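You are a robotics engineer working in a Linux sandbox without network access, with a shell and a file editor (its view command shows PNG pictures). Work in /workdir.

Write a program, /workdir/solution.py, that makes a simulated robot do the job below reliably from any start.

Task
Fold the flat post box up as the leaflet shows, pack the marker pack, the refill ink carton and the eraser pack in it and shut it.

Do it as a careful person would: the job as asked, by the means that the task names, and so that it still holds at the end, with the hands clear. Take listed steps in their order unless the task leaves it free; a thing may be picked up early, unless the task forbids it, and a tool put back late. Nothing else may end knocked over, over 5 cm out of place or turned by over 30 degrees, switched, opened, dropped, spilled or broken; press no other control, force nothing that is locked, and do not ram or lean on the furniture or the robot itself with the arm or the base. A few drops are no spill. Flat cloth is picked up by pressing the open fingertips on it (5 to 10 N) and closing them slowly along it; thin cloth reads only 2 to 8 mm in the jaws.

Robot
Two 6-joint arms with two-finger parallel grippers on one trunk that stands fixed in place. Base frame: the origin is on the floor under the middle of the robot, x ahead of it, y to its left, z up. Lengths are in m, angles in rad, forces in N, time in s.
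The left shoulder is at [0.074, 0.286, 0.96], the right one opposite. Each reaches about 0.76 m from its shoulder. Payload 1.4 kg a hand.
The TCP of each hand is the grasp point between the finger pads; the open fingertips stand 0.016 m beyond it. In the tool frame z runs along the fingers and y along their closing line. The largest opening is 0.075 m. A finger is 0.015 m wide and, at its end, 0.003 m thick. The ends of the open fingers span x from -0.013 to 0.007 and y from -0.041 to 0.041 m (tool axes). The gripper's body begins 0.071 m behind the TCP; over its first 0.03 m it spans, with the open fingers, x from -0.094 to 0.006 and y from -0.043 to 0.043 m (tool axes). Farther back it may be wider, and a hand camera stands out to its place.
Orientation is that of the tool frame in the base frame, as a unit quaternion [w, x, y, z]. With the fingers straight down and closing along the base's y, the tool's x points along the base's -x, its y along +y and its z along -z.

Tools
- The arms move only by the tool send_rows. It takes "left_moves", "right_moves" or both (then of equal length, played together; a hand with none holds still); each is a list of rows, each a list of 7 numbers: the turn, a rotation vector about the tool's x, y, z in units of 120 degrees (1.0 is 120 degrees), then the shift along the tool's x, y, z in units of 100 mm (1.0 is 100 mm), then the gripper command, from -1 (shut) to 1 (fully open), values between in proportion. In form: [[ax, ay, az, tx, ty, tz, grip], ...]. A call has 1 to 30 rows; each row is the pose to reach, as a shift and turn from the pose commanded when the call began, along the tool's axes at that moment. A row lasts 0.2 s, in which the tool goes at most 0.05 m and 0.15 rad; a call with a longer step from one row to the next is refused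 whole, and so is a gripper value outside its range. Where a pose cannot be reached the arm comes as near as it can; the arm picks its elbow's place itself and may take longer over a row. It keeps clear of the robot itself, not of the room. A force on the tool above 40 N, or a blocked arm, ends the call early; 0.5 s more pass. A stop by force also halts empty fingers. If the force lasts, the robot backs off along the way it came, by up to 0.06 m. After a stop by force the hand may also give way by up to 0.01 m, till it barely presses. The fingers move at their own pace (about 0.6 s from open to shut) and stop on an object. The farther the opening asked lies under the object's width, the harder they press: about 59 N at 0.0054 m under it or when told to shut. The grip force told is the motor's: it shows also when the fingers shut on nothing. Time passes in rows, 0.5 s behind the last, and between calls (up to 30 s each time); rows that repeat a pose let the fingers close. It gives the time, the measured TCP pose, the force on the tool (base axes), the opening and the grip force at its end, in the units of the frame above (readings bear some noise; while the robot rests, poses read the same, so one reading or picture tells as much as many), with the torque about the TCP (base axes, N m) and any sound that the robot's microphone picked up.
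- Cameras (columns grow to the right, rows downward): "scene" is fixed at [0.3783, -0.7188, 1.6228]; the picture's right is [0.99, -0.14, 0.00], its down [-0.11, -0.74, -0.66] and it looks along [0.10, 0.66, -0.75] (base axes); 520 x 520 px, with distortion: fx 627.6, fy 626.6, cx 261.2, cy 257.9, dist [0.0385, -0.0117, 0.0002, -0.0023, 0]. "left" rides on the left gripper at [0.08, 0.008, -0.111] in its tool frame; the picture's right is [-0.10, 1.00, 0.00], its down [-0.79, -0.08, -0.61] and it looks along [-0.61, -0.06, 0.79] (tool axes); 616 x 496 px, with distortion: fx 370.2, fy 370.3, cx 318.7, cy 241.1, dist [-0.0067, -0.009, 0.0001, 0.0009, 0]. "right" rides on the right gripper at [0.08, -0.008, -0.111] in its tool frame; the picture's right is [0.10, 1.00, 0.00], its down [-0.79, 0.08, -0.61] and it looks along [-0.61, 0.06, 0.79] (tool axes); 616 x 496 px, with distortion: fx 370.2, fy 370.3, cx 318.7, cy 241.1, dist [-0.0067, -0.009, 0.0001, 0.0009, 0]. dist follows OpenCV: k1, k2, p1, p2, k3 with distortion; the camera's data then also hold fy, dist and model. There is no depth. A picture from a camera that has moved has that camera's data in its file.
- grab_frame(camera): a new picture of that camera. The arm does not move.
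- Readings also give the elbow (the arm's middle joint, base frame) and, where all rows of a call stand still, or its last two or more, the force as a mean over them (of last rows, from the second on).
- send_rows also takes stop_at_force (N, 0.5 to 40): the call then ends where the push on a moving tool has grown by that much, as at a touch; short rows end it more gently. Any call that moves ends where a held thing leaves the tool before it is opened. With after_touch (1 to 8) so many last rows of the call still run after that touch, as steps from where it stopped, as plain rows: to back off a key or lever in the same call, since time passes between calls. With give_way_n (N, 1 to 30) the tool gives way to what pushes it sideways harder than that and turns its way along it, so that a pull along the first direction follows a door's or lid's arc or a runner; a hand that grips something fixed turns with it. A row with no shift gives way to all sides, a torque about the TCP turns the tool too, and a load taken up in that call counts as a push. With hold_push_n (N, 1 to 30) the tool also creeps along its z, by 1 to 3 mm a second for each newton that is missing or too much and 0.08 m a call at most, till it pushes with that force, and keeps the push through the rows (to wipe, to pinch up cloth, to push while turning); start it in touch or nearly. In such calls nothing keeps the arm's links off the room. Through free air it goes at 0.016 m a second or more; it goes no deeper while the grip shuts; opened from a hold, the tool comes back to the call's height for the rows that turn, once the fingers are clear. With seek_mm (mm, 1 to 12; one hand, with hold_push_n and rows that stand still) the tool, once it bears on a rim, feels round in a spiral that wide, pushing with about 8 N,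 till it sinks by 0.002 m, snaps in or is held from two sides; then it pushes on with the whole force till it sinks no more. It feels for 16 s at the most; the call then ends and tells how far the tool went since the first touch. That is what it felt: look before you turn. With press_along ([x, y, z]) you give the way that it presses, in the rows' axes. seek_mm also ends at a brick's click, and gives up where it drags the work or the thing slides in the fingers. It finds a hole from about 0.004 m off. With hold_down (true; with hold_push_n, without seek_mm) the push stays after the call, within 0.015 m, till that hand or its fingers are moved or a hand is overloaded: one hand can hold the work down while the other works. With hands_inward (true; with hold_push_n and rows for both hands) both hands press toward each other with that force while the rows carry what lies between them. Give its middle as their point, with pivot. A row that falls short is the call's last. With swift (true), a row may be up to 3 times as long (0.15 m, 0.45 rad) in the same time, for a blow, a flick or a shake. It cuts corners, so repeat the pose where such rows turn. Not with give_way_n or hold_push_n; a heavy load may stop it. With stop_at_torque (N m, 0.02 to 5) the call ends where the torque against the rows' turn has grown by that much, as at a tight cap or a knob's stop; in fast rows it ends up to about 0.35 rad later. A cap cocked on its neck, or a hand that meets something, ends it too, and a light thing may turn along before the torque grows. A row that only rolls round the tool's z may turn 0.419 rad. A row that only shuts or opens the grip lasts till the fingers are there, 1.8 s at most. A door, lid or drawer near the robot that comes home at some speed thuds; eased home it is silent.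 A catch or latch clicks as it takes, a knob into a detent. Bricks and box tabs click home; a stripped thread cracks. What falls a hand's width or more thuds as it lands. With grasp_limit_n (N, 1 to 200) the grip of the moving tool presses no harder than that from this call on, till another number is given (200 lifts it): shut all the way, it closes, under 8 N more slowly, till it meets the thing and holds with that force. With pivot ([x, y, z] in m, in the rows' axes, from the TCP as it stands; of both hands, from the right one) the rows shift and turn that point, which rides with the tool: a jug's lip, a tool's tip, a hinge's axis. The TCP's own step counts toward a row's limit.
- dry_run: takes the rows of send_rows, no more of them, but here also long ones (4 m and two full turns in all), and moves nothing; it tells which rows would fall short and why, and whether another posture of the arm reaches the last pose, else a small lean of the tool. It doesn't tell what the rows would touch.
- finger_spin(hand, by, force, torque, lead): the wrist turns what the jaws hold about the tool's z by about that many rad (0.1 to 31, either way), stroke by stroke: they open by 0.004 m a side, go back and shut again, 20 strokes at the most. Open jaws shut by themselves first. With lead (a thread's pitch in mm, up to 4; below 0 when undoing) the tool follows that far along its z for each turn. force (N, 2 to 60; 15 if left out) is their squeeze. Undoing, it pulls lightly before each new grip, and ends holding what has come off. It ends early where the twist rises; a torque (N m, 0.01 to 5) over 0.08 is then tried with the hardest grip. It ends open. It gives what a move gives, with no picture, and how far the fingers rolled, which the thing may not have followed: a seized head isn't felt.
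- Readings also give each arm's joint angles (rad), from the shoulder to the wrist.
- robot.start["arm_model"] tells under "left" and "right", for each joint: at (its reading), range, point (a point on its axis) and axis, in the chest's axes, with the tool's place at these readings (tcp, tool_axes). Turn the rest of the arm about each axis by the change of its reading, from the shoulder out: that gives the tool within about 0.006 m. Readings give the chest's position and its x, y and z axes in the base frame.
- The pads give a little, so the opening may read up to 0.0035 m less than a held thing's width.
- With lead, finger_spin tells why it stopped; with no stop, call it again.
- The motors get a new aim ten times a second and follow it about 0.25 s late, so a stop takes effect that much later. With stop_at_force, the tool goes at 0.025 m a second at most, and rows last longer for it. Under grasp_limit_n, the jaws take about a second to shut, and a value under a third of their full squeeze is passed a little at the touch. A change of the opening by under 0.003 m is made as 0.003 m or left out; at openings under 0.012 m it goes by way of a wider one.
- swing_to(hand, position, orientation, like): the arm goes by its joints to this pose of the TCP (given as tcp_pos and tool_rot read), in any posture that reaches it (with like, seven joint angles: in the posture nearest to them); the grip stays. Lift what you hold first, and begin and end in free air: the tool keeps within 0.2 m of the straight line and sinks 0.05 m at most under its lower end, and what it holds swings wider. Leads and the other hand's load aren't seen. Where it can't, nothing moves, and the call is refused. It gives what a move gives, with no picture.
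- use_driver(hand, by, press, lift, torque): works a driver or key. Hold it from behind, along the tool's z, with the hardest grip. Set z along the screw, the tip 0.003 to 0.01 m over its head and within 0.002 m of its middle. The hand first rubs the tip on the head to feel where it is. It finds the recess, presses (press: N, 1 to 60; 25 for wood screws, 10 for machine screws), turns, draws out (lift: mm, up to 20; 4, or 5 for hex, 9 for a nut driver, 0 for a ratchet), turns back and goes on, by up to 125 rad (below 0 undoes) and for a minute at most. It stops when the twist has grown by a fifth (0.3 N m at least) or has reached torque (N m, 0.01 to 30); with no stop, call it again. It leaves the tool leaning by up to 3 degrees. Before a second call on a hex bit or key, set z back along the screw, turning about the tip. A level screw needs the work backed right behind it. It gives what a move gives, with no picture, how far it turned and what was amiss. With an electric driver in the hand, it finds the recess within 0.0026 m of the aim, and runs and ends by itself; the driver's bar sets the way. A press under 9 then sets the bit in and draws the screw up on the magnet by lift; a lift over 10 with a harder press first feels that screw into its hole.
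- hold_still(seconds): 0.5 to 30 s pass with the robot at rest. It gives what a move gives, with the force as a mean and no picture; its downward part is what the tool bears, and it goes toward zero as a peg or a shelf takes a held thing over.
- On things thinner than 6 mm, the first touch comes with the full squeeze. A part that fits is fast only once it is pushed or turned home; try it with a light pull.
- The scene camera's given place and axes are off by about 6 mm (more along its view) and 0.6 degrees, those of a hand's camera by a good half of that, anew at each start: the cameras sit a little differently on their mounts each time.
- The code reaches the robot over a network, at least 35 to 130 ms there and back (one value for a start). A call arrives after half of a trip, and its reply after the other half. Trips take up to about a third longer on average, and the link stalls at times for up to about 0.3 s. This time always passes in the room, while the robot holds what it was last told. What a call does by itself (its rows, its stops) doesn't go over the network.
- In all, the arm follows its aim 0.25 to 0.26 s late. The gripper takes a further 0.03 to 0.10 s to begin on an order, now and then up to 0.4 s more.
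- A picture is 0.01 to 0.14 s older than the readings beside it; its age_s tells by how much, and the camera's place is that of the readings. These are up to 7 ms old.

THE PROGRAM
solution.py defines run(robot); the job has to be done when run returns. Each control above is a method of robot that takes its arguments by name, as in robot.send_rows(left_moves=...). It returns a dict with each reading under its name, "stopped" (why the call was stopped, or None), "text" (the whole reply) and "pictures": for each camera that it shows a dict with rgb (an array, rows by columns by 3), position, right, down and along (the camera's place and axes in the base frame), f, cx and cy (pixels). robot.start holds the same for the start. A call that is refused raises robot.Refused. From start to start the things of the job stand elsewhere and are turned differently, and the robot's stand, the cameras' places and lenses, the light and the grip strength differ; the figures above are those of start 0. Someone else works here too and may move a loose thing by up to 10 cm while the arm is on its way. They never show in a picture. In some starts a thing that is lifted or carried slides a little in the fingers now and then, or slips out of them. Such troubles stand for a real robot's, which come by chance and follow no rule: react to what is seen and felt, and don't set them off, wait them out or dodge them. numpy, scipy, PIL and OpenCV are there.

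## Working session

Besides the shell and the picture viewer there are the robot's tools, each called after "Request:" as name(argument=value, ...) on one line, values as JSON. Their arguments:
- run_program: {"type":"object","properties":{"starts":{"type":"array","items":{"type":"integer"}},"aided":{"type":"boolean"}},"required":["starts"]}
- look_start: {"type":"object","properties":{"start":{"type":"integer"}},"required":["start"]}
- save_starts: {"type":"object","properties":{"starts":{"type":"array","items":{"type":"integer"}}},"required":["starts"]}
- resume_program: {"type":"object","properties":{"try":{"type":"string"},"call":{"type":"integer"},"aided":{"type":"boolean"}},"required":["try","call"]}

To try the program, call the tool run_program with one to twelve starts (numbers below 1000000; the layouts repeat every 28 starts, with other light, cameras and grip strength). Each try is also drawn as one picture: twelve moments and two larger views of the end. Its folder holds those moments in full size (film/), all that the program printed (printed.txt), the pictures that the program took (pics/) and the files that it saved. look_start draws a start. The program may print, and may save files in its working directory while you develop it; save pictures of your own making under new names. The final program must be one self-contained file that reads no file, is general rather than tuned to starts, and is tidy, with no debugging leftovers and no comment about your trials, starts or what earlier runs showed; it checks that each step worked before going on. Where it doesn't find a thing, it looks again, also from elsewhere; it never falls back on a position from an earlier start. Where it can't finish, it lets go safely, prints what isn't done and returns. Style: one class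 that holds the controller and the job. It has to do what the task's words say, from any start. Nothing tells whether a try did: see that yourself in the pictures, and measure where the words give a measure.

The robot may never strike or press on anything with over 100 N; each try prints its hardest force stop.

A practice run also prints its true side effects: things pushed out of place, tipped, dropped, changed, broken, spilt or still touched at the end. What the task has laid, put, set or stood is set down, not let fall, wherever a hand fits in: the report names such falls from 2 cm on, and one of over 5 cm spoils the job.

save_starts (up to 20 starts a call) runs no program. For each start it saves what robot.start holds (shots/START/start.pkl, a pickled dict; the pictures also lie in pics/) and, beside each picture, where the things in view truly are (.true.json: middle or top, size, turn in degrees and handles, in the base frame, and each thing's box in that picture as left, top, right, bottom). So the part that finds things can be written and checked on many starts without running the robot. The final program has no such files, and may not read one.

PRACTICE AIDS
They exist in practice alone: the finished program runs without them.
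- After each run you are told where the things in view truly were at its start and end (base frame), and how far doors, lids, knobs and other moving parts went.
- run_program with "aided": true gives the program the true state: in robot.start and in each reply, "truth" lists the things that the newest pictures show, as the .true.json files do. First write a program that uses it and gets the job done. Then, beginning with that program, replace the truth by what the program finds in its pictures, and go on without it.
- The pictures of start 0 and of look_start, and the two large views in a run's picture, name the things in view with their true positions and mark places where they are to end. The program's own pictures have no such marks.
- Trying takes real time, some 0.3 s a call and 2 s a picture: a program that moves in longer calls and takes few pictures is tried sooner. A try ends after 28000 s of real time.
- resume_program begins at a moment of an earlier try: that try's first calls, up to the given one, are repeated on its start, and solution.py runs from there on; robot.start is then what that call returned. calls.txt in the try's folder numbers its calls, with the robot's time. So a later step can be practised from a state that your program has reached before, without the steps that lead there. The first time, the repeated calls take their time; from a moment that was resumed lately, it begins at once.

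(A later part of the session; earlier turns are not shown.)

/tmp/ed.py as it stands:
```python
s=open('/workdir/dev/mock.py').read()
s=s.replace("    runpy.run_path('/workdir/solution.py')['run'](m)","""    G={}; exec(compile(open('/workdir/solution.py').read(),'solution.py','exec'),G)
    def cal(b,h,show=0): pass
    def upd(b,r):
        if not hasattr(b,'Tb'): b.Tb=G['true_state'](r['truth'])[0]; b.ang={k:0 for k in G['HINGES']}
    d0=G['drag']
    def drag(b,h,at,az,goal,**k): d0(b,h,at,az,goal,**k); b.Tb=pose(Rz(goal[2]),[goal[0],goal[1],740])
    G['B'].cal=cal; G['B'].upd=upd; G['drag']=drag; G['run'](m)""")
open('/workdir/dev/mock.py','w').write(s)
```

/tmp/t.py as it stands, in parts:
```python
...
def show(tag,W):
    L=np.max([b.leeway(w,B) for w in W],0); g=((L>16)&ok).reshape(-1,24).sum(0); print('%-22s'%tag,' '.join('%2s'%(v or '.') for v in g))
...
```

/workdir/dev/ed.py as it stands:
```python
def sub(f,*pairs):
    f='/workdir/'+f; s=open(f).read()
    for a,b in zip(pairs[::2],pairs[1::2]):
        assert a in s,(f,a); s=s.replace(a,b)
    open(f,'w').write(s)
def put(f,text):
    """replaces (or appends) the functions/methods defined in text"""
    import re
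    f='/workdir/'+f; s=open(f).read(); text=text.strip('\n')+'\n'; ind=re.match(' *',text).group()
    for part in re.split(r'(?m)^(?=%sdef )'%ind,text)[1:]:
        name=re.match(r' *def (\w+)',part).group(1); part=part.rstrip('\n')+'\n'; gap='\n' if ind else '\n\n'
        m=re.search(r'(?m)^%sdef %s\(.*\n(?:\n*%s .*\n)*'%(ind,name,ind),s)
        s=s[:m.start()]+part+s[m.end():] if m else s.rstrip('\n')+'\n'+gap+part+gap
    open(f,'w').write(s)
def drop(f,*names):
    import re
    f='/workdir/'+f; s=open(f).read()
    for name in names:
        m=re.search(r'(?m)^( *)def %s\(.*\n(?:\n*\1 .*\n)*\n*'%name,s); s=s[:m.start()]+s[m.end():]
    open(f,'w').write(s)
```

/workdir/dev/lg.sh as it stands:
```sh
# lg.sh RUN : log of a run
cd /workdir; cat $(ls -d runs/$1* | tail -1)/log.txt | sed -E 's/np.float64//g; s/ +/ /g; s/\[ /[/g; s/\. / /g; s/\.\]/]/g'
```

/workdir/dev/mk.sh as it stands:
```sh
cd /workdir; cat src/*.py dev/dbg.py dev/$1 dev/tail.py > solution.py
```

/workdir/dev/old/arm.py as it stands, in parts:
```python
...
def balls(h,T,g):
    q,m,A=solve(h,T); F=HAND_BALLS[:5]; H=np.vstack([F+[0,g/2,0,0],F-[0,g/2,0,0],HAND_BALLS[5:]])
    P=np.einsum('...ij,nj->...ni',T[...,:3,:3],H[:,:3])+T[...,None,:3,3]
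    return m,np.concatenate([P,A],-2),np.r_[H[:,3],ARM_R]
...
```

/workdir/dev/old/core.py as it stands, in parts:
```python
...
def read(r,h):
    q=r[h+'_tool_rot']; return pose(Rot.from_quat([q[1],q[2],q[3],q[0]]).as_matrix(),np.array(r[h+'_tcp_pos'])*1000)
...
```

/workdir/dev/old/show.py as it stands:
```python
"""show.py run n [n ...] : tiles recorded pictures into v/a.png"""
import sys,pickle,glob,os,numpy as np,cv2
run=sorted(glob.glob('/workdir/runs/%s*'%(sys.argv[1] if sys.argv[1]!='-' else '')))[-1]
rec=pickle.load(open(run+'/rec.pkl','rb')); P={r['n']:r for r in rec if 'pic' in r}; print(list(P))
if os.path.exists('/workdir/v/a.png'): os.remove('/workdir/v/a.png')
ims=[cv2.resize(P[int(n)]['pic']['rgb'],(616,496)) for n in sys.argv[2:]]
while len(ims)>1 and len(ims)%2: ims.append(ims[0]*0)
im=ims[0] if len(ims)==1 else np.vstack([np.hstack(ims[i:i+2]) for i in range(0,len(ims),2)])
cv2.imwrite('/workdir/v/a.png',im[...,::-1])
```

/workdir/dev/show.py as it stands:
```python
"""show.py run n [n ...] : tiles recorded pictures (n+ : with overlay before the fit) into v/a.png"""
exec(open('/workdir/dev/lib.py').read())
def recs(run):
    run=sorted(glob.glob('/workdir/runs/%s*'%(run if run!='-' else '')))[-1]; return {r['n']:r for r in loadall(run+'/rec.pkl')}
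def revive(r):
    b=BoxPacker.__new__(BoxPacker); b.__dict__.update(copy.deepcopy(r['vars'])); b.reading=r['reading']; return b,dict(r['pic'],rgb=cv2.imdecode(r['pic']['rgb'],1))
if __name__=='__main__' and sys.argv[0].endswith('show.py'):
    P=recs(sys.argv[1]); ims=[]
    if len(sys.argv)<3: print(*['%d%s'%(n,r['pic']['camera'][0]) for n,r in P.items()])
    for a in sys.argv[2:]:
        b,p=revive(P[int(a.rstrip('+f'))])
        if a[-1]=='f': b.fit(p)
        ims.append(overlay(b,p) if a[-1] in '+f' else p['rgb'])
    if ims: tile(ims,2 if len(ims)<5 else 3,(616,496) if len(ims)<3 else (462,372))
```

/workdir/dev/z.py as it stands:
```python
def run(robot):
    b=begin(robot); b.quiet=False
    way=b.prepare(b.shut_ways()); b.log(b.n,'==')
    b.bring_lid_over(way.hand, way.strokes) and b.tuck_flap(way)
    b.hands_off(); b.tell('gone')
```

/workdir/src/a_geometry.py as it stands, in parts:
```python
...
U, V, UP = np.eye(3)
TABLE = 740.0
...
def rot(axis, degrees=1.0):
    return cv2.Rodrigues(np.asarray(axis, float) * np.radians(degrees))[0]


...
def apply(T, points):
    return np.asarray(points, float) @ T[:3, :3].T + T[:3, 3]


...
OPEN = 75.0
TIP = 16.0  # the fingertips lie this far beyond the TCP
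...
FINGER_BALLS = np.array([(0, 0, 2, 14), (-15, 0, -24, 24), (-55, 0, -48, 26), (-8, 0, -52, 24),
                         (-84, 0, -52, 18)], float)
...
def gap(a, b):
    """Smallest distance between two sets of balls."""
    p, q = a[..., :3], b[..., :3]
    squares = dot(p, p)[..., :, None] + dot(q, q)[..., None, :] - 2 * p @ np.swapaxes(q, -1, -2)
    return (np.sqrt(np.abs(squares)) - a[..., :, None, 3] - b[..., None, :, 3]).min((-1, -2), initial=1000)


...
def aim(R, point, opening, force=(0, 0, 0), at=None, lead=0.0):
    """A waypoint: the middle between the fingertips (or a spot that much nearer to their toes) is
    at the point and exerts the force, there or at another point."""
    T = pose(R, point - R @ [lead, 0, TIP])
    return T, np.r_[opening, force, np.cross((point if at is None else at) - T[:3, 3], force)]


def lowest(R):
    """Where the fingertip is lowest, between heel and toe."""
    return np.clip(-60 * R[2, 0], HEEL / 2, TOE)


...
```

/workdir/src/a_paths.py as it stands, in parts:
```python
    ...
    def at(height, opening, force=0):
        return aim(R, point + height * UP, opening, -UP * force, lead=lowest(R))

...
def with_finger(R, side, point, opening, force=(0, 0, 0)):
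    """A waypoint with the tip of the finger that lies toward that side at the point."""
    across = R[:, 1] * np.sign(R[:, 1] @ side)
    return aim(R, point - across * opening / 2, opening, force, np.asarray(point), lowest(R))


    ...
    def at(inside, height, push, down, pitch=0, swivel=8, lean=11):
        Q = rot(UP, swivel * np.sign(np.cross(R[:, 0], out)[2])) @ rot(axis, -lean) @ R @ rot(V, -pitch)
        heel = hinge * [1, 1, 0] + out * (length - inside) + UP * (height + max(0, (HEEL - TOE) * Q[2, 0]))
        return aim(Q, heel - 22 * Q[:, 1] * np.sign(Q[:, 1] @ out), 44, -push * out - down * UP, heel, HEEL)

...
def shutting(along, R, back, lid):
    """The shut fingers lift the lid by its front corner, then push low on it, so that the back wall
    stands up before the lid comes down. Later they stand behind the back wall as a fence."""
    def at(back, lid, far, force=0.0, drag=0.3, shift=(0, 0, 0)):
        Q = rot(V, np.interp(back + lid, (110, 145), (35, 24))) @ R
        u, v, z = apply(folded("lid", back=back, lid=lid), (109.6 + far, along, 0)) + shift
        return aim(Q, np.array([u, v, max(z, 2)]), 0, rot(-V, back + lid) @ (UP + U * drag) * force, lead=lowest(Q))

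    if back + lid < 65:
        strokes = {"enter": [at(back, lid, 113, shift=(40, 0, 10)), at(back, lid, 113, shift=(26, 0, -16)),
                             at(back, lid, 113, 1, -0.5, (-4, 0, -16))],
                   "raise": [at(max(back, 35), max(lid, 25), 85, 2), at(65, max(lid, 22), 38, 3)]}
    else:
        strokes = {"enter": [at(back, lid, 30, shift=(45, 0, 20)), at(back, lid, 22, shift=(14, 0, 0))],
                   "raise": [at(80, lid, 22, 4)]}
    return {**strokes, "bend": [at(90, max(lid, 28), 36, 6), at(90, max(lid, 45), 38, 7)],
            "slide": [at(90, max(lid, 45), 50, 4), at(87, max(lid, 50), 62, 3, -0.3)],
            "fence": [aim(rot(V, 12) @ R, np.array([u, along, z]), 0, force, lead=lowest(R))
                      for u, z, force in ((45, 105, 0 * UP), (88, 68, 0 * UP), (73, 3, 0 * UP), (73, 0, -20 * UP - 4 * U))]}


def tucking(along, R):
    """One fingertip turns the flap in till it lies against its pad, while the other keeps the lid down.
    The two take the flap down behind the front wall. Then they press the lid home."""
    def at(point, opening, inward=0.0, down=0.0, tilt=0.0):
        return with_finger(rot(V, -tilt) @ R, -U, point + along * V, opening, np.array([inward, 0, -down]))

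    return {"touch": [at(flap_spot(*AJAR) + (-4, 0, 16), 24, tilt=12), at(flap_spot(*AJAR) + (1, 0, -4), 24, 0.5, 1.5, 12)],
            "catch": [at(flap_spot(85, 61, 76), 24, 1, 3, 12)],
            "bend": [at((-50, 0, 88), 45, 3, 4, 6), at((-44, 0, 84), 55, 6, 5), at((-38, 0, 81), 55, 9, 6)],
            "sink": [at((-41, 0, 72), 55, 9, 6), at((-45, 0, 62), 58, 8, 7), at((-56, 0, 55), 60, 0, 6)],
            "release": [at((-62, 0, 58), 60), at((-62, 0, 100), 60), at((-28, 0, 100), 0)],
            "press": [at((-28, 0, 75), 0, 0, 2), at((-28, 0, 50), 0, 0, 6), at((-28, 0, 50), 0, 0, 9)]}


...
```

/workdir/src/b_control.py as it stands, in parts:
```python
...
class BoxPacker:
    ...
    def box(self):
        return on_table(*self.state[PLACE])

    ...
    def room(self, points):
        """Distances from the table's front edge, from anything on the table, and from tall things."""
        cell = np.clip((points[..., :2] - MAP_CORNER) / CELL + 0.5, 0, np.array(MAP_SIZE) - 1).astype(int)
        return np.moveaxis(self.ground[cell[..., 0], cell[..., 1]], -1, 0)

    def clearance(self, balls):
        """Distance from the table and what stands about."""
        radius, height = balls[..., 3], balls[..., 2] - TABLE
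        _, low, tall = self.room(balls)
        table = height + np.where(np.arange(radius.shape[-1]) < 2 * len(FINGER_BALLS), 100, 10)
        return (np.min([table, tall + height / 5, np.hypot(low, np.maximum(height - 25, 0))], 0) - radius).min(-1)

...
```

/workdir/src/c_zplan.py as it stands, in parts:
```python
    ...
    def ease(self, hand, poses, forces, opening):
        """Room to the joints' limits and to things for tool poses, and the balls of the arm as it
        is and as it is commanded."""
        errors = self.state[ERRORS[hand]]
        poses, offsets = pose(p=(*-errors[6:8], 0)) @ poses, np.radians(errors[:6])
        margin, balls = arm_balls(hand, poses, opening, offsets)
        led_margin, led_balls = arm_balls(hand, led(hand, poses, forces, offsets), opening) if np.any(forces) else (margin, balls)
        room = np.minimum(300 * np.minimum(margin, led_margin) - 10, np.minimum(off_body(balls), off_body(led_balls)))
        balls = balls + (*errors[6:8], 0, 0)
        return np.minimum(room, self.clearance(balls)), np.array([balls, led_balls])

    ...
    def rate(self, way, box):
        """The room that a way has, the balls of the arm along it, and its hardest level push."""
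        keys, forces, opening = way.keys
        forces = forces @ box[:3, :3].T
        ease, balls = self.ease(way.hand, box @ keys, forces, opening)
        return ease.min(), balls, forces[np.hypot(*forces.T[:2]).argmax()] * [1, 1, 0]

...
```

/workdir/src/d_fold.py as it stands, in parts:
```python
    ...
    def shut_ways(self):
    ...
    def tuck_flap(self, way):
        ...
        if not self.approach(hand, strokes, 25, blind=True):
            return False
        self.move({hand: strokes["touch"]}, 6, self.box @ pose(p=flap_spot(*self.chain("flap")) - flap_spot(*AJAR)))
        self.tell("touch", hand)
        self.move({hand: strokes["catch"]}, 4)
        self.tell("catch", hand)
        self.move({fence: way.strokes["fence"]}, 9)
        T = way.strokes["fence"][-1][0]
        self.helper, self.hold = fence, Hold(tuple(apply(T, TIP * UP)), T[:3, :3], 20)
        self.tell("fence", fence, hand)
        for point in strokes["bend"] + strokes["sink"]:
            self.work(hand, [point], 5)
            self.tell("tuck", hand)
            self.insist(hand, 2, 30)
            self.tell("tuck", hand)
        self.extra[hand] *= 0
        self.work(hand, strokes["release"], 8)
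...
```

```bash
cd /workdir && cat dev/lib.py | head -20 && cat dev/mock.py && cat > /tmp/g.py <<'E'
import sys
sys.argv[0]='x'
exec(open('/workdir/dev/show.py').read())
P=recs('081'); b,p=revive(P[595]); box=b.box
for way in b.shut_ways():
    if way.hand!='left' or abs(way.strokes['fence'][-1][0][1,3])>20: continue
    e=b.rate(way,box)[0]
    if e<8: continue
    print('way',way.strokes['fence'][-1][0][:3,2],e.round())
    for key in('slide','fence'):
      T,effort=way.strokes[key][-1]; first=b.ease(way.hand,box@T,box[:3,:3]@effort[1:4],effort[0])[1]
      for s in way.sequels:
        if abs(apply(s.strokes['touch'][0][0],TIP*UP)[1])>9 or b.rate(s,box)[0]<8: continue
        o=[]
        for k,path in s.strokes.items():
            if (key=='slide')!=(k in('touch','catch')): continue
            for T,f in path: o.append(gap(b.ease(s.hand,box@T,box[:3,:3]@f[1:4],f[0])[1],first).round().astype(int))
        print('  ',key,s.strokes['bend'][-1][0][:3,2],b.rate(s,box)[0].round(),*o)
E
python /tmp/g.py
```

```text
"""offline helpers: loads src/*.py and dbg.py"""
import glob,pickle,sys,os,json,time
for _f in sorted(glob.glob('/workdir/src/*.py')): pass
exec(''.join(open(f).read() for f in sorted(glob.glob('/workdir/src/*.py'))))
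exec(open('/workdir/dev/dbg.py').read())
class Still:
    def __init__(s,n): s.start=pickle.load(open(f'/workdir/shots/{n%28}/start.pkl','rb'))
def overlay(b,p,scale=1):
    im=p['rgb'].copy(); C=b.camera_pose(p); m=b.unhidden(p,C); im[m==0]//=2; im=cv2.resize(im,None,fx=scale,fy=scale,interpolation=cv2.INTER_CUBIC)
    for x in project(p,C,visible_cuts(b.box@panel_poses(b.state[FOLDS]),C[:3,3])[0]):
        x=((x+.5)*scale-1).round().astype(int)
        if 0<=x[0]<im.shape[1]-1 and 0<=x[1]<im.shape[0]-1: im[x[1]:x[1]+2,x[0]:x[0]+2]=(255,0,255)
    return im
def tile(ims,n=2,size=(616,496)):
    ims=[cv2.resize(i,size,interpolation=cv2.INTER_AREA) for i in ims]; n=min(n,len(ims))
    while len(ims)%n: ims.append(ims[0]*0)
    cv2.imwrite('/workdir/v/a.png',np.vstack([np.hstack(ims[i:i+n]) for i in range(0,len(ims),n)])[...,::-1])
if os.path.exists('/workdir/v/a.png'): os.remove('/workdir/v/a.png')
def state(run,n=9999):
    x=[x for x in loadall(sorted(glob.glob('/workdir/runs/%s*/state.pkl'%run))[-1]) if x['vars']['n']<=n][-1]
"""mock.py start | mock.py run call : kinematic stand-in; catches crashes, long rows and reach problems offline"""
import sys,os,json,pickle,glob
exec(compile(open('/workdir/solution.py').read(),'solution.py','exec'))
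B=[]; _begin=begin
def begin(r): B.append(_begin(r)); return B[0]
class Mock:
    class Refused(Exception): pass
    def __init__(s,n):
        s.start=pickle.load(open(f'/workdir/shots/{n%28}/start.pkl','rb')); s.start['truth']=list({t['name']:t for c in ERRORS for t in json.load(open(f'/workdir/shots/{n%28}/pics/000_{c}.true.json'))['things']}.values())
        s.T={h:forward(h,np.delete(s.start[h+'_joint angles'],2))[0] for h in SIDE}; s.g={h:.075 for h in SIDE}; s.n=0; s.rows=0
    def state(s):
        r={k:v for k,v in s.start.items() if k not in('arm_model','truth','pictures')}; s.n+=1; r['stopped']=None; r['text']=''; r['heard']='click'*2*any(abs(g-.013)<1e-4 for g in s.g.values())
        for h in SIDE: r[h+'_grip_force']=4.5; r[h+'_gripper_width']=s.g[h]; r[h+'_joint angles']=list(np.insert(B[0].joints[h] if B and B[0].effort[h][1:].any() else solve(h,s.T[h])[0],2,0))
        return r
    def send_rows(s,**k):
        s.lim=k.get('grasp_limit_n',getattr(s,'lim',200))
        for h in SIDE:
            T0=s.T[h]; bad=None
            for row in k.get(h+'_moves',[]):
                T=T0@pose(rot(row[:3],120),np.array(row[3:6])*100); D=inv(s.T[h])@T
                if np.linalg.norm(D[:3,3])>50 or np.linalg.norm(turn_of(D))>8.59: raise s.Refused('long row')
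                if solve(h,T)[1]<0.01: bad=solve(h,T)[0].round(2).tolist()
                s.T[h]=T; s.g[h]=max((row[6]+1)*.0375,.008)
            if bad: print('call',s.n+1,h,'at limit',bad)
        s.rows+=max(len(k.get(h+'_moves',[])) for h in SIDE)
        g=gap(*[arm_balls(h,s.T[h],s.g[h]*1000)[1] for h in SIDE])
        if g<15: print('call',s.n+1,'arms gap',round(g))
        return s.state()
    def hold_still(s,seconds): return s.state()
def mock_survey(b):
    p=dict(b.reading['pictures']['scene'],camera='scene'); P=[(p,b.unhidden(p,b.camera_pose(p)))]; H=[dict(b.reading['pictures'][h],camera=h,joints=b.read_joints(h),opening=75) for h in SIDE]
    b.expect_place(1,b.tp); b.map_table(*b.top_view(P+[(p,b.unhidden(p,b.camera_pose(p))) for p in H]),b.top_view(P)[1])
    m=[t for t in b.truth if t['name'] in('marker pack','eraser pack')]; c=np.array([t['centre'][:2] for t in m])*1000; d=c[1]-c[0]
    if np.hypot(*b.tray[:2]-c.mean(0))>40:
        b.tray=np.r_[c.mean(0),np.degrees(np.arctan2(d[1],d[0]))]; t=distance_from(stamp([rectangle(*TRAY)],b.tray)>0); tall=distance_from((b.ground[...,2]==0)&(t>60)); b.ground[...,1:]=np.dstack([np.minimum(t,tall),tall]); b.log('mock tray')
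def mock_spot(b,k,p):
    t=[t for t in b.truth if t['name']==k][0]; b.goods[k]=np.r_[np.array(t['centre'][:2])*1000,t['yaw']]; return True
Dev.survey=mock_survey; Dev.spot=mock_spot; Dev.holds=Dev.inside=lambda *a:True
def mock_look(b,camera,*g):
    if g: b.expect_folds(0,**g[0])
    b.doubt[:17]=0; b.doubt[:,:17]=0
    for h in HINGES:
        if b.angle(h)==25: b.expect(h,35,0)
    return True
Dev.look=mock_look; Dev.grab=lambda *a:None; Dev.tell=lambda *a,**k:None; Dev.mark=lambda s:pickle.dumps({k:v for k,v in s.vars().items() if k!='ground'}); Dev.calibrate=lambda *a:None
if __name__=='__main__':
    d='/tmp/mock/'+sys.argv[1]; os.makedirs(d,exist_ok=True); os.chdir(d)
    if len(sys.argv)>2:
        f=glob.glob('/workdir/runs/%s*/state.pkl'%sys.argv[1])[0]; m=Mock(int(f.split('start')[1].split('/')[0])); S=[x for x in loadall(f) if x['vars']['n']<=int(sys.argv[2])][-1]
        m.T={h:forward(h,S['q'][h])[0] for h in SIDE}; m.start=dict(m.state(),time=S['time'],truth=m.start['truth']); m.n=S['vars']['n']
    else: m=Mock(int(sys.argv[1]))
    run(m); pickle.dump(B[0].vars(),open('end.pkl','wb')); builtins.print(open('log.txt').read()[-1500:],'mock ok',m.n,'calls',m.rows/5,'s')
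way [-0.2 -0.  -1. ] 62.0
   slide [ 0.  -0.3 -1. ] 65.0 [34 23] [25 14] [25 13]
   slide [ 0.  -0.5 -0.9] 70.0 [35 24] [26 16] [27 15]
   slide [ 0.  -0.3 -1. ] 70.0 [38 24] [29 20] [27 17]
   slide [ 0.  -0.5 -0.9] 60.0 [39 28] [31 23] [29 20]
   fence [ 0.  -0.3 -1. ] 65.0 [32 15] [  8 -16] [  3 -29] [  9 -30] [ 14 -27] [24 11] [28  6] [19 15] [33 37] [30 27] [23 22] [23 22]
   fence [ 0.  -0.5 -0.9] 70.0 [42 30] [19  5] [14 -2] [17 -5] [20 -6] [28 18] [33 16] [31 28] [48 47] [39 40] [35 26] [35 26]
   fence [ 0.  -0.3 -1. ] 70.0 [36 23] [14 -9] [ 10 -18] [ 15 -19] [ 16 -17] [26 14] [33 11] [25 21] [39 42] [31 32] [28 22] [28 21]
   fence [ 0.  -0.5 -0.9] 60.0 [50 40] [28 15] [24  5] [26  6] [25  6] [32 26] [38 23] [40 36] [52 47] [44 40] [40 30] [40 30]
way [-0.2 -0.4 -0.9] 26.0
   slide [ 0.  -0.3 -1. ] 65.0 [34 23] [26 15] [27 14]
   slide [ 0.  -0.5 -0.9] 70.0 [34 23] [26 15] [27 15]
   slide [ 0.  -0.3 -1. ] 70.0 [35 23] [28 17] [27 14]
   slide [ 0.  -0.5 -0.9] 60.0 [36 24] [29 18] [29 18]
   fence [ 0.  -0.3 -1. ] 65.0 [31 11] [ 11 -20] [  6 -32] [ 12 -25] [  9 -17] [13 23] [20 16] [20  8] [20 24] [25 20] [12 26] [12 26]
   fence [ 0.  -0.5 -0.9] 70.0 [26 13] [  7 -22] [  2 -38] [  7 -32] [  2 -20] [ 6 20] [13 15] [12  7] [21 23] [20 20] [ 5 18] [ 5 11]
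   fence [ 0.  -0.3 -1. ] 70.0 [29 12] [ 12 -17] [  6 -30] [  7 -24] [  2 -14] [ 6 23] [13 15] [16  7] [22 23] [20 19] [ 6 25] [ 6 18]
   fence [ 0.  -0.5 -0.9] 60.0 [25 11] [  5 -26] [  2 -42] [  6 -36] [  4 -23] [ 8 18] [15 10] [11  9] [21 25] [20 22] [ 7 18] [ 7 11]
```

```bash
cd /workdir && cat > /tmp/e.py <<'E'
exec(open('/workdir/dev/ed.py').read())
sub('src/a_paths.py','''            "fence": [aim(rot(V, 12) @ R, np.array([u, along, z]), 0, force, lead=lowest(R))
                      for u, z, force in ((45, 105, 0 * UP), (88, 68, 0 * UP), (73, 3, 0 * UP), (73, 0, -20 * UP - 4 * U))]}''',
'''            "fence": [with_finger(rot(V, 13) @ R, U, (u, along, z), opening, -force * (UP + 0.2 * U))
                      for u, z, opening, force in ((45, 105, 0, 0), (158, 58, OPEN, 0), (142, 3, OPEN, 0), (142, 0, OPEN, 18))]}''')
E
python /tmp/e.py; python /tmp/g.py | head -9; grep -n "def map_table" -A32 src/c_vision.py
```

```text
way [-0.2 -0.  -1. ] 62.0
   slide [ 0.  -0.3 -1. ] 65.0 [34 23] [25 14] [25 13]
   slide [ 0.  -0.5 -0.9] 70.0 [35 24] [26 16] [27 15]
   slide [ 0.  -0.3 -1. ] 70.0 [38 24] [29 20] [27 17]
   slide [ 0.  -0.5 -0.9] 60.0 [39 28] [31 23] [29 20]
   fence [ 0.  -0.3 -1. ] 65.0 [57 50] [37 16] [31  1] [30  4] [27  9] [34 45] [40 45] [54 45] [69 65] [63 58] [50 47] [50 42]
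   fence [ 0.  -0.5 -0.9] 70.0 [57 60] [38 29] [31 16] [31 12] [28 10] [35 45] [41 51] [55 55] [76 74] [70 64] [65 57] [65 59]
   fence [ 0.  -0.3 -1. ] 70.0 [58 56] [39 22] [32  9] [31 11] [28 14] [35 45] [41 49] [56 50] [69 69] [64 60] [55 51] [55 46]
   fence [ 0.  -0.5 -0.9] 60.0 [59 62] [41 33] [35 22] [34 18] [31 17] [38 47] [44 51] [57 62] [79 74] [73 67] [67 60] [67 62]
220:    def map_table(self, view, shown, seen):
221-        """Finds the table's front edge and the tray; whatever else is not bare wood may be tall."""
222-        r, g, b = cv2.split(view)
223-        blank = stamp([panel[3] for panel in PANELS.values()], self.state[PLACE]) > 0
224-        warmth = (r - b) / (r + b + 10)
225-        warm = (warmth > np.median(warmth[blank & seen]) - 0.1) & (r > 0.3 * np.median(r[blank & seen]))
226-        edge = MAP[..., 0] - MAP[np.argmax((warm & seen).sum(1) > 0.6 * seen.sum(1) + 10), 0, 0]
227-        felt = ~warm & (edge > 0) & (g > 1.15 * r) & (g < np.median(g[blank & seen]))
228-        evidence = shown * (felt + 2 * sum(painted(view, name) for name in GOODS) - 0.5 * warm)
229-        self.tray = best_place(evidence, [rectangle(*TRAY)], range(0, 180, 5))
230-        tray = distance_from(stamp([rectangle(*TRAY)], self.tray) > 0)
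231-        other = binary_fill_holes(seen & ~warm & ~blank & (edge > 40) & (tray > 40))
232-        tall = distance_from(binary_opening(other, iterations=4))
233-        self.ground = np.dstack([edge, np.minimum(tray, tall), tall])
234-
235-    def survey(self):
236-        """Looks at the table with the arms in several postures, and finds the blank and the free room."""
237-        def view(camera):
238-            picture = self.grab(camera)
239-            return picture, self.unhidden(picture, self.camera_pose(picture))
240-
241-        for swings in ((-0.85, 0.3), (-0.5, 0.5), (-1.1, 0.0)):
242-            views = []
243-            for swing in swings:
244-                for hand in SIDE:
245-                    self.travel(hand, (forward(hand, np.r_[swing, PARKED[1:]])[0], [OPEN]), np.eye(4))
246-                views.append(view("scene"))
247-            self.find_blank(*self.top_view(views))
248-            seen = [self.look(camera) for camera in ERRORS]
249-            if np.count_nonzero(seen) > 1:
250-                return self.map_table(*self.top_view(views + [view(hand) for hand in SIDE]), self.top_view(views)[1])
251-        raise RuntimeError("could not find the flat box")
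252-
```

```bash
cd /workdir && cat > /tmp/e.py <<'E'
exec(open('/workdir/dev/ed.py').read())
sub('src/c_zplan.py','''        return np.minimum(room, self.clearance(balls)), np.array([balls, led_balls])''',
'''        tips = balls[..., [0, len(FINGER_BALLS)], :]
        ground = np.where(tips[..., 2] < TABLE + 20, self.room(tips)[0], np.inf).min(-1)
        return np.min([room, ground, self.clearance(balls)], 0), np.array([balls, led_balls])''')
sub('src/d_fold.py','T[:3, :3], 20)','T[:3, :3], 18, OPEN, OPEN)')
sub('src/a_paths.py','at((-38, 0, 81), 55, 9, 6)]','at((-39, 0, 81), 55, 8, 6)]','at((-41, 0, 72), 55, 9, 6), at((-45, 0, 62), 58, 8, 7)','at((-42, 0, 72), 55, 8, 6), at((-46, 0, 62), 58, 7, 7)')
E
python /tmp/e.py; sh dev/mk.sh z.py; for a in "080_start1 593" "080_start4 637" "080_start7 685" "080_start8 722"; do timeout 300 python dev/mock.py $a 2>&1 | tail -8; done
```

```text
resumed 081_start1 595
way lid left [-0.6 -0.  -0.8]
597 ==
 mock ok 619 calls 43.0 s
resumed 080_start4 637
way lid left [-0.6 -0.  -0.8]
639 ==
call 654 arms gap 11
call 655 arms gap 14
 mock ok 663 calls 42.6 s
carry to [414. 185. 107.] left 8 0 
way lid left [-0.6 -0.  -0.8] [-55.5   0. ] [ 0.6 -0.3 -0.7]
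699 ==
call 709 arms gap 13
call 714 arms gap 13
call 715 arms gap 15
call 716 arms gap 11
 mock ok 723 calls 79.4 s
resumed 080_start8 722
way lid left [-0.6 -0.  -0.8]
724 ==
 mock ok 748 calls 44.0 s
```

Request:
resume_program(try="080_start1", call=593, aided=true)

```text
start 1: the program ran to its end; ended at 1309 s after 64 calls; force stops 0; side effects: none; picture: runs/082_start1/film.png
truly, at the start (base frame, m): flat post box middle [0.452, 0.174, 0.741], turned -29.0 degrees; marker pack middle [0.534, -0.295, 0.758], turned 175.0 degrees; flat post box inside top [0.453, 0.175, 0.743], turned -29.0 degrees; refill ink carton middle [0.565, -0.213, 0.76], turned 168.0 degrees; eraser pack middle [0.545, -0.13, 0.757], turned 180.0 degrees; flat post box left front ear middle [0.309, 0.153, 0.741], turned to -0.0 degrees (shut 90.0, open 0.0); flat post box wall top middle [0.397, 0.075, 0.741], turned to -0.0 degrees (shut 90.0, open 0.0); flat post box inner wall middle [0.384, 0.051, 0.741], turned to -0.0 degrees (shut 90.0, open 0.0); flat post box front wall middle [0.41, 0.099, 0.741], turned to -0.0 degrees (shut 90.0, open 0.0); flat post box left side middle [0.351, 0.23, 0.741], turned to 0.0 degrees (shut 90.0, open 0.0); flat post box right front ear middle [0.511, 0.041, 0.741], turned to -0.0 degrees (shut 90.0, open 0.0); flat post box left back ear middle [0.392, 0.304, 0.741], turned to 0.0 degrees (shut 90.0, open 0.0); flat post box back wall middle [0.494, 0.249, 0.741], turned to -0.0 degrees (shut 90.0, open 0.0); flat post box right side middle [0.553, 0.118, 0.741], turned to 0.0 degrees (shut 90.0, open 0.0); flat post box right back ear middle [0.594, 0.192, 0.741], turned to 0.0 degrees (shut 90.0, open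 0.0); flat post box left lid wing middle [0.442, 0.372, 0.741], turned to 0.0 degrees (shut 90.0, open 0.0)
truly, at the end (base frame, m): flat post box middle [0.421, 0.018, 0.741], turned 13.0 degrees; marker pack middle [0.414, 0.047, 0.752], turned -167.0 degrees; flat post box inside top [0.42, 0.019, 0.743], turned 13.0 degrees; refill ink carton middle [0.394, -0.006, 0.754], turned -166.0 degrees; eraser pack middle [0.473, 0.012, 0.751], turned -166.0 degrees; flat post box back wall middle [0.406, 0.079, 0.766], turned to 87.6 degrees (shut 90.0, open 0.0); flat post box left back ear middle [0.344, 0.06, 0.766], turned to 89.4 degrees (shut 90.0, open 0.0); flat post box right back ear middle [0.47, 0.09, 0.766], turned to 89.4 degrees (shut 90.0, open 0.0); flat post box lid middle [0.419, 0.025, 0.786], turned to 95.7 degrees (shut 90.0, open 0.0); flat post box left side middle [0.332, -0.003, 0.766], turned to 89.8 degrees (shut 90.0, open 0.0); flat post box right lid wing middle [0.503, 0.043, 0.769], turned to 93.9 degrees (shut 90.0, open 0.0); flat post box right side middle [0.51, 0.039, 0.766], turned to 89.8 degrees (shut 90.0, open 0.0); flat post box lid flap middle [0.432, -0.031, 0.763], turned to 83.9 degrees (shut 90.0, open 0.0); flat post box wall top middle [0.434, -0.039, 0.79], turned to 81.6 degrees (shut 90.0, open 0.0); flat post box inner wall middle [0.433, -0.035, 0.767], turned to 97.5 degrees (shut 90.0, open 0.0); flat post box right front ear middle [0.495, -0.025, 0.766], turned to 89.6 degrees (shut 90.0, open 0.0)
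truly, parts that move: flat post box left front ear turns from 90 (shut) to 0 (open) degrees: -0 at the start, -0 to 89.6 on the way, 89.6 at the end; flat post box wall top turns from 90 (shut) to 0 (open) degrees: -0 at the start, -0 to 81.6 on the way, 81.6 at the end; flat post box inner wall turns from 90 (shut) to 0 (open) degrees: -0 at the start, -0 to 97.5 on the way, 97.5 at the end; flat post box front wall turns from 90 (shut) to 0 (open) degrees: -0 at the start, -0 to 90.5 on the way, 89.5 at the end; flat post box left side turns from 90 (shut) to 0 (open) degrees: 0 at the start, 0 to 89.8 on the way, 89.8 at the end; flat post box right front ear turns from 90 (shut) to 0 (open) degrees: -0 at the start, -0 to 90 on the way, 89.6 at the end; flat post box left back ear turns from 90 (shut) to 0 (open) degrees: 0 at the start, 0 to 90.1 on the way, 89.4 at the end; flat post box back wall turns from 90 (shut) to 0 (open) degrees: -0 at the start, -0 to 90.5 on the way, 87.6 at the end
```

```bash
cd /workdir && sh dev/lg.sh 082
```

```text
resumed 080_start1 593
way lid left [-0.6 -0 -0.8]
595 look l 0.54 [-2 -2 -0] 
596 ==
604 half l [32.4 4.5 78 ] F [5 3 6] w0/41N r [-52.7 4.3 53.1] F [-3 -2 14] w8/0N [412 25 102] lbe=90 back=90 rbe=90 lid=52
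606 slid l [28 5 83.4] F [7 7 1] w0/41N r [-52.7 4.9 52.2] F [-2 4 16] w8/0N [412 25 102] lid=50
608 free l [28.8 5.7 83.6] F [6 4 1] w0/40N r [-87.6 2.7 109 ] F [1 -1 -4] w8/0N [412 24 102] 
610 look r 0.55 [-6 -2 0] flap=58?(57) rbe=83(90)
613 touch r [-32.4 18.4 121.1] F [-1 0 4] w24/0N [412 23 102] 
615 catch r [-37.8 18 98.4] F [1 0 4] w24/0N [412 23 102] back=87 flap=61 lid=66
617 fence l [105.5 10 8.9] F [2 -2 19] w75/0N r [-37.7 18.4 98 ] F [0 0 4] w24/1N [412 23 102] 
619 tuck r [-28.1 20.5 87.2] F [-6 4 1] w45/1N [412 23 102] flap=74
622 tuck r [-27.7 20.6 88.8] F [-1 0 2] w45/1N [412 23 102] 
624 tuck r [-10 20.5 86.3] F [-9 9 2] w55/1N [412 23 102] flap=102 lid=62
627 tuck r [-12.7 19 86.7] F [-3 3 2] w55/1N [412 23 103] flap=98
629 tuck r [-9.3 20 84.4] F [-6 4 3] w55/1N [412 23 103] flap=102
632 tuck r [-9.5 19.5 84.1] F [-4 5 4] w55/1N [412 23 103] 
634 tuck r [-11.2 18.8 78 ] F [-3 2 7] w55/2N [413 23 103] lid=68
637 tuck r [-12.8 17.9 74.9] F [-4 6 6] w55/2N [413 23 103] flap=102 lid=72
639 tuck r [-16.3 18.1 63.3] F [-2 2 10] w58/1N [413 24 103] flap=94 lid=83
640 tuck r [-16.3 18.1 63.3] F [-2 2 10] w58/1N [413 24 103] 
642 tuck r [-24.7 16.5 54.6] F [1 0 4] w61/0N [428 16 103] flap=89 lid=90
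645 tuck r [-21 19 54.1] F [-2 0 -2] w61/0N [419 16 104] flap=87 lid=93
647 off r [-18.9 20.5 103.5] F [-4 5 0] w0/40N [418 16 104] 
651 home r [-24 30.6 47.1] F [-4 7 12] w0/41N [419 16 104] flap=84 lid=96
654 end r [-20.2 23.2 142.3] F [-1 1 -4] w0/41N [421 18 103] 
657 gone [421 18 103] 
```

```bash
cd /workdir && sed -n 1,218p src/c_vision.py; sed -n 252,330p src/c_vision.py
```

```text
    # ------------------------------------------------------------ seeing the box

    def grab(self, camera):
        picture = dict(self.robot.grab_frame(camera=camera)["pictures"][camera], camera=camera)
        if camera in SIDE:
            picture["joints"] = solve(camera, told_pose(picture) @ inv(self.mount[camera]))[0]
            picture["opening"] = self.opening(camera)
        return picture

    def camera_pose(self, picture, errors=None):
        camera = picture["camera"]
        errors = self.state[ERRORS[camera]] if errors is None else errors
        if camera not in SIDE:
            return told_pose(picture) @ pose(rot(errors[3:]), errors[:3])
        return (self.true_pose(camera, picture["joints"], errors) @ pose(p=self.mount_error[camera])
                @ self.mount[camera])

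    def measure_mount(self, picture):
        """How far a hand's camera sits off its told place, from the outline of the fingers."""
        points, along = [], []
        for s in (-1, 1):
            for a, b, count in zip(FINGER, FINGER[1:], (10, 5, 2, 10, 8)):
                points += list((np.linspace(a, b, count + 2)[1:-1] + V * picture["opening"] / 2) * [1, s, 1])
                along += [unit(b - a) * [s, 1, s]] * count
        points, mount, shift = np.array(points), self.mount[picture["camera"]], np.zeros(3)
        red = cv2.GaussianBlur(picture["rgb"][..., 0].astype("f4"), (0, 0), 0.7)
        for reach in (24, 16, 10, 6, 4, 3, 2):
            pixels, normals = edge_normals(picture, mount, points - shift, np.array(along))
            offsets = np.arange(-reach - 1, reach + 1.01, 0.25)
            profile = sample(red, pixels[:, None] + offsets[:, None] * normals[:, None])
            found = pixels + normals * offsets[4:-4][(profile[:, 8:] - profile[:, :-8]).argmax(1), None]
            shift = least_squares(lambda d: dot(project(picture, mount, points - d) - found, normals),
                                  shift, loss="soft_l1", f_scale=reach / 6).x
        return shift

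    def unhidden(self, picture, camera):
        """Mask of the pixels that the arms don't cover."""
        mask = np.ones(picture["rgb"].shape[:2], "u1")
        for hand in SIDE:
            if hand == picture["camera"]:
                mount = pose(p=self.mount_error[hand]) @ self.mount[hand]
                finger = np.vstack([(-60, 0, -60), FINGER, (TOE, 25, -56), (-40, 25, -60)]) + V * picture["opening"] / 2
                body = [(-1, -62, -61), (-1, 62, -61), (-1, 62, -120), (-1, -62, -120)]
                for outline in (finger, finger * [1, -1, 1], body, *self.load):
                    cv2.fillPoly(mask, [project(picture, mount, outline).astype("i4")], 0)
                continue
            balls = arm_balls(hand, self.box @ self.tool(hand), self.opening(hand))[1]
            balls = np.vstack([balls, np.linspace(balls[-2], 2 * balls[-1] - balls[-2], 7)])  # down the upper arm
            for ball, pixel in zip(balls, project(picture, camera, balls[:, :3])):
                if np.abs(pixel).max() < 1500:
                    radius = 1.1 * ball[3] * picture["f"] / max(apply(inv(camera), ball[:3])[2], 20)
                    cv2.circle(mask, (int(pixel[0]), int(pixel[1])), int(radius), 0, -1)
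        return cv2.erode(mask, np.ones((7, 7), "u1"))

    def features(self, picture, camera):
        """Per pixel: brightness, two tints, likeness to the card, and whether it is unhidden."""
        r, g, b = cv2.split(cv2.GaussianBlur(picture["rgb"].astype("f4"), (0, 0), 0.7))
        mask = self.unhidden(picture, camera).astype("f4")
        layers = np.dstack([g, (g - r) / (g + r + 30), (b - g) / (b + g + 30), mask])
        poses = self.box @ panel_poses(self.state[FOLDS])[EDGES[:, 0].astype(int)]
        faces = np.einsum("nij,nj->ni", poses[:, :3], np.c_[EDGES[:, 1:3] - 20 * EDGES[:, 3:5], np.ones((len(EDGES), 2))])
        seen = sample(layers, project(picture, camera, faces)[None])[0]
        seen = seen[(seen[:, 3] > 0.99) & (seen[:, 0] > 25) & (seen[:, 0] < 245)]
        if len(seen) < 20:
            return None
        card = np.median(seen[seen[:, 1] >= np.percentile(seen[:, 1], 30)], 0)
        layers = (layers[..., :3] - card[:3]) / [card[0], 0.17, 0.33]
        like = np.exp(-0.5 * (layers[..., 1] / 0.2) ** 2 - 0.5 * (layers[..., 2] / 0.25) ** 2)
        like *= np.clip((layers[..., 0] + 0.7) / 0.2, 0, 1)
        return np.dstack([layers, like, mask]).astype("f4")

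    def rough_fit(self, picture, camera, features):
        """Searches the place of the box, then hinge after hinge, as far as they are in doubt."""
        shrink = 2 if picture["camera"] in SIDE else 1
        small = cv2.resize(features, None, fx=1 / shrink, fy=1 / shrink, interpolation=cv2.INTER_AREA)
        grid = np.dstack(np.meshgrid(np.arange(small.shape[1]), np.arange(small.shape[0])))
        votes = []
        for angle in np.arange(16) * np.pi / 8:
            normal = np.array([np.cos(angle), np.sin(angle)])
            strength = edge_strength(sample(small, grid - normal), sample(small, grid + normal))
            strength = np.minimum(strength / 0.25, 1) ** 2 * sample(small[..., 3], grid - 2 * normal)
            strength = np.mean([sample(strength.astype("f4"), grid + k * normal[::-1] * [1, -1])
                                for k in (-4, -2, 0, 2, 4)], 0)
            votes.append(cv2.blur(cv2.dilate(strength, np.ones((3, 3), "u1")), (3, 3)) - 0.25 * small[..., 4])
        votes = np.pad(votes, ((0, 0), (1, 1), (1, 1)))

        def score(points, along, outward):
            pixels = project(picture, camera, points)
            normals = (project(picture, camera, points + along) - pixels)[..., ::-1] * [1, -1]
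            normals *= np.sign(dot(project(picture, camera, points + outward) - pixels, normals))[..., None]
            way = np.round(np.arctan2(normals[..., 1], normals[..., 0]) * 8 / np.pi).astype(int) % 16
            cell = np.clip((pixels + 0.5) // shrink + 1, 0, np.array(votes.shape[:0:-1]) - 1).astype(int)
            return votes[way, cell[..., 1], cell[..., 0]].sum(-1)

        def known_cuts():
            *edges, panel = visible_cuts(on_table(*guess[PLACE]) @ panel_poses(guess[FOLDS]), camera[:3, 3])
            return [values[~CARRIED[panel][:, unsure].any(1)] for values in edges]

        guess, spread = self.state[:FOLDS.stop].copy(), np.sqrt(np.diag(self.doubt))
        unsure = spread[FOLDS] > 4
        if spread[:2].max() > 3:
            points, along, outward = known_cuts()
            steps = np.arange(-2.5 * spread[0], 2.5 * spread[0] + 1, max(2.5, spread[0] / 8))
            shifts = np.array([(x, y, 0) for x in steps for y in steps])
            best, start = -np.inf, guess[PLACE].copy()
            for turn in np.arange(-2.5 * spread[2], 2.5 * spread[2] + 0.5, max(1.3, spread[2] / 6)):
                T = about(self.box[:3, 3], UP, turn)
                total = 2 * score(apply(T, points[::2]) + shifts[:, None], along[::2] @ T[:3, :3].T, outward[::2] @ T[:3, :3].T)
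                total -= dot(shifts, shifts) / spread[0] ** 2 + (turn / spread[2]) ** 2
                if total.max() > best:
                    best, guess[PLACE] = total.max(), start + shifts[total.argmax()] + UP * turn
        for k in np.flatnonzero(unsure):
            i, unsure[k] = FOLDS.start + k, False
            angles = self.state[i] + np.arange(-3 * spread[i], 3 * spread[i] + 1, 1.5 if CARRIED[:, k].sum() > 3 else 2.5)
            totals = []
            for guess[i] in angles:
                totals.append(score(*known_cuts()) - 0.3 * ((guess[i] - self.state[i]) / spread[i]) ** 2)
            guess[i] = angles[np.argmax(totals)]
        return guess

    def fit(self, picture):
        """Updates the state from the cut edges in a picture. Returns how well each point on them matches."""
        start, errors = self.camera_pose(picture), ERRORS[picture["camera"]]
        features = self.features(picture, start)
        if features is None:
            return np.zeros(1)
        # The fit works on the box's state and a small motion of the camera.
        link = np.vstack([np.eye(FOLDS.stop, len(self.state)), np.zeros((6, len(self.state)))])
        for i, nudge in enumerate(np.eye(errors.stop - errors.start) * 0.1):
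            change = inv(start) @ self.camera_pose(picture, self.state[errors] + nudge)
            link[-6:, errors.start + i] = np.r_[change[:3, 3], turn_of(change)] / 0.1
        noise = np.r_[[1e-4] * FOLDS.stop, np.array([0.5] * 3 + [0.02] * 3) * (1 if "joints" in picture else 0.02)]
        prior = link @ self.doubt @ link.T + np.diag(noise)
        stiffness = np.linalg.inv(prior)
        delta = np.r_[self.rough_fit(picture, start, features) - self.state[:FOLDS.stop], np.zeros(6)]
        for width in (20, 12, 7, 4, 2.5, 1.5, 1, 1)[0 if np.trace(prior[-3:, -3:]) > 4 else 3:]:
            now, camera = self.state[:FOLDS.stop] + delta[:-6], start @ pose(rot(delta[-3:]), delta[-6:-3])
            poses = on_table(*now[PLACE]) @ panel_poses(now[FOLDS])
            edges = visible_cuts(poses, camera[:3, 3])
            shown = sample(features[..., 4], project(picture, camera, edges[0])[None])[0] > 0.99
            if shown.sum() < 30:
                return np.zeros(1)
            points, along, outward, panel = (values[shown] for values in edges)
            pixels, normals = edge_normals(picture, camera, points, along)
            normals *= np.sign(dot(project(picture, camera, points + outward) - pixels, normals))[:, None]
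            offsets = np.arange(-2 * width - 5, 2 * width + 5.01, 0.5)
            profile = np.mean([sample(features, project(picture, camera, points + k * along)[:, None]
                                      + offsets[:, None] * normals[:, None]) for k in (-1.5, 0, 1.5)], 0)
            strength = edge_strength(profile[:, 3:-7], profile[:, 7:-3])
            peaks = (strength[:, 1:-1] >= strength[:, :-2]) & (strength[:, 1:-1] > strength[:, 2:])
            peaks = peaks * np.minimum(strength[:, 1:-1] / 0.15, 1) ** 2 * profile[:, :-12, 3]
            slope = np.stack([dot(project(picture, camera, points + 0.1 * e) - pixels, normals) / 0.1
                              for e in np.eye(3)], 1)
            pivots = [(poses[0, :3, 3], UP)]
            pivots += [(apply(T, PANELS[h][1]), T[:3, :3] @ PANELS[h][2]) for h, T in zip(HINGES, poses[1:])]
            pivots += [(camera[:3, 3], -axis) for axis in camera[:3, :3].T]
            turns = np.radians([dot(slope, np.cross(axis, points - origin)) for origin, axis in pivots]).T
            J = np.c_[slope[:, :2], turns[:, 0], turns[:, 1:-3] * CARRIED[panel], -slope @ camera[:3, :3], turns[:, -3:]]
            variance = width ** 2 + 0.3 * dot(slope, slope)
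            change = np.zeros_like(delta)
            for _ in range(4):
                weights = peaks * np.exp(-0.5 * (offsets[6:-6] - (J @ change)[:, None]) ** 2 / variance[:, None])
                misses = weights @ offsets[6:-6] / (weights.sum(1) + 1e-9)
                match = weights.sum(1) / (weights.sum(1) + 0.15)
                share = np.bincount(panel, match, len(NAMES)) / (np.bincount(panel, None, len(NAMES)) + 2)
                pull = J.T * (match * (share[panel] > 0.3) / variance / 4)
                change = np.linalg.solve(pull @ J + stiffness, pull @ misses - stiffness @ delta)
            delta += change
        if match.mean() < MATCH:
            return np.zeros(1)
        gain = self.doubt @ link.T @ stiffness
        self.state += gain @ delta
        self.doubt -= gain @ (prior - np.linalg.inv(pull @ J + stiffness)) @ gain.T
        self.doubt = (self.doubt + self.doubt.T) / 2
        return match

    def look(self, camera, *guesses):
        """Fits the box to a new picture, from whichever guess at its hinges suits that best, and
        searches farther round if none suits well. Returns the share of the edges found, or 0."""
        picture = self.picture = self.grab(camera)
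        if camera in SIDE and picture["opening"] > 25 and len(self.mount_shifts[camera]) < 7:
            self.mount_shifts[camera].append(self.measure_mount(picture))
            self.mount_error[camera] = np.median(self.mount_shifts[camera], 0)
        before = self.state, self.doubt

        def attempt(guess, moved=False):
            self.state, self.doubt = map(np.copy, before)
            self.expect_folds(13, **guess)
            if moved:
                self.expect_place(42)
            match = self.fit(picture)
            return (match - MATCH).sum() * (0.6 if moved else 1) - 8 * moved - 1.5 * (guess in guesses[1:]), match.mean(), guess, self.state, self.doubt

        best = max(map(attempt, guesses or [{}]), key=itemgetter(0))
        if best[1] < 0.6:
            best = max(best, attempt(best[2], True), key=itemgetter(0))
        _, match, _, self.state, self.doubt = best
        self.match = match
        return match

    def top_view(self, pictures):
        """Colours of the map's cells, each from the scene picture in which the arms are farthest from
        it or else from a hand's, and whether they are seen at all."""
        views, rooms = [], []
        for picture, mask in pictures:
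            pixels = project(picture, self.camera_pose(picture), MAP)
            views.append(sample(cv2.GaussianBlur(picture["rgb"].astype("f4"), (0, 0), 1.0), pixels))
            room = sample(np.pad(distance_transform_edt(mask)[4:-4, 4:-4], 4).astype("f4"), pixels)
            rooms.append(np.minimum(room, 9.5) if picture["camera"] in SIDE else room)
        return np.choose(np.argmax(rooms, 0)[..., None], views), np.max(rooms, 0) > 9

    def find_blank(self, view, seen):
        """The blank is warm in colour like the table, but less red."""
        r, g, b = cv2.split(view)
        warm, green = seen & (r > 1.08 * b + 4), (g - r) / (g + r + 10)
        wood = np.percentile(green[warm], 35)
        evidence = warm * np.clip((green - wood) / 0.06, 0, 1)
        self.expect_place(6, best_place(evidence, [panel[3] for panel in PANELS.values()], range(-180, 180, 4)))

    def lying(self, places):
        """Frames under goods that lie at these places: on the tray, or else on the card or the table."""
        T = on_table(*np.transpose(places))
        on_tray = (np.abs(apply(inv(on_table(*self.tray)), T[..., :3, 3])) < np.array(TRAY) / 2 + 15).all(-1)
        T[..., 2, 3] += TRAY[2] if on_tray.mean() > 0.5 else CARD
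        return T

    def spot(self, name, picture):
        """Fits one of the goods to the pixels that have its colour or are white. Returns whether it was seen."""
        camera, rgb = self.camera_pose(picture), cv2.GaussianBlur(picture["rgb"].astype("f4"), (0, 0), 0.7)
        shown = self.unhidden(picture, camera)
        paint = (painted(rgb, name) * shown).astype("f4")
        edge, _, tall = self.room(MAP)
        heat = cv2.GaussianBlur(sample(paint, project(picture, camera, MAP + 18 * UP)) * (edge > 0) * (tall > 0), (0, 0), 5)
        if heat.max() < 0.07:
            return False
        place = np.r_[MAP[np.unravel_index(heat.argmax(), MAP_SIZE)][:2], 0]
        around = rgb[cv2.dilate(paint, np.ones((41, 41))) > cv2.dilate(paint, np.ones((9, 9)))]
        pale = rgb[..., 2] > np.maximum(min(1.35 * np.median(around[:, 2]), 235), 0.87 * rgb[..., 1])
        evidence = shown * cv2.morphologyEx(np.select([paint > 0, pale], [1, 0.6], -0.5), cv2.MORPH_CLOSE, np.ones((3, 3)))
        for reach, turn, count in ((GOODS[name][0] / 4, 90, 19), (12, 15, 7), (6, 7, 7), (3, 3, 7), (1.5, 1.5, 7)):
            steps = np.linspace(-reach, reach, 7)
            places = place + np.array(list(product(steps, steps, np.linspace(-turn, turn, count))))
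            corners = np.einsum("nij,kj->nki", self.lying(places)[:, :3], np.c_[CORNERS * GOODS[name], np.ones(8)])
            total, _ = coverage(evidence, project(picture, camera, corners))
            place = places[total.argmax()]
        visible, area = coverage(shown, project(picture, camera, corners[[total.argmax()]]))
        if total.max() < 0.3 * max(visible[0], area[0] / 2):
            return False
        self.goods[name] = place
        return True

    def peer(self, hand, point):
        """Brings a hand's camera over a point on the table."""
        base = np.array([60, 300 * SIDE[hand]])
        out = point[:2] - base
        T = pose(stance(np.degrees(np.arctan2(out[1], out[0]))), (*base + unit(out) * np.clip(np.hypot(*out) - 70, 240, 430), 0))
        self.park(OTHER[hand])
        self.travel(hand, (self.raised(hand, T, TABLE + 190), [OPEN]), np.eye(4))

    def refind(self, *guesses):
        """Looks for the box with the arms out of the way, and then from above."""
        self.hands_off()
        for hand in SIDE:
            self.park(hand)
        self.expect_place()
        guesses = guesses or ({}, *self.guesses)
        seen = self.look("scene", *guesses)
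        for hand in sorted(SIDE, key=lambda hand: -SIDE[hand] * self.box[1, 3]):
            self.peer(hand, self.box[:3, 3])
            if self.look(hand, *guesses):
                return
        if not seen:
            raise RuntimeError("lost sight of the box")

    def inspect(self, hand, panel, *guesses):
        """Looks at what a step has made of a panel's hinges; from elsewhere too if that stays in doubt."""
        hinges, self.guesses = CARRIED[NAMES.index(panel)], list(filter(None, guesses))
        self.expect_place()
        for camera in (hand, "scene"):
            if self.look(camera, *guesses) > 0.55 and hinges @ self.doubt[FOLDS, FOLDS] @ hinges < 36:
                return
        self.refind(*guesses)

    def seek(self, name):
        """Looks for one of the goods over the tray, round the box and all over the table."""
        for point in (self.goods.get(name, self.tray), self.box[:3, 3], self.tray):
            for hand in sorted(SIDE, key=lambda hand: -SIDE[hand] * point[1]):
                self.peer(hand, point)
                if self.spot(name, self.grab(hand)) or self.spot(name, self.grab("scene")):
                    return
        raise RuntimeError("could not find the " + name)
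```

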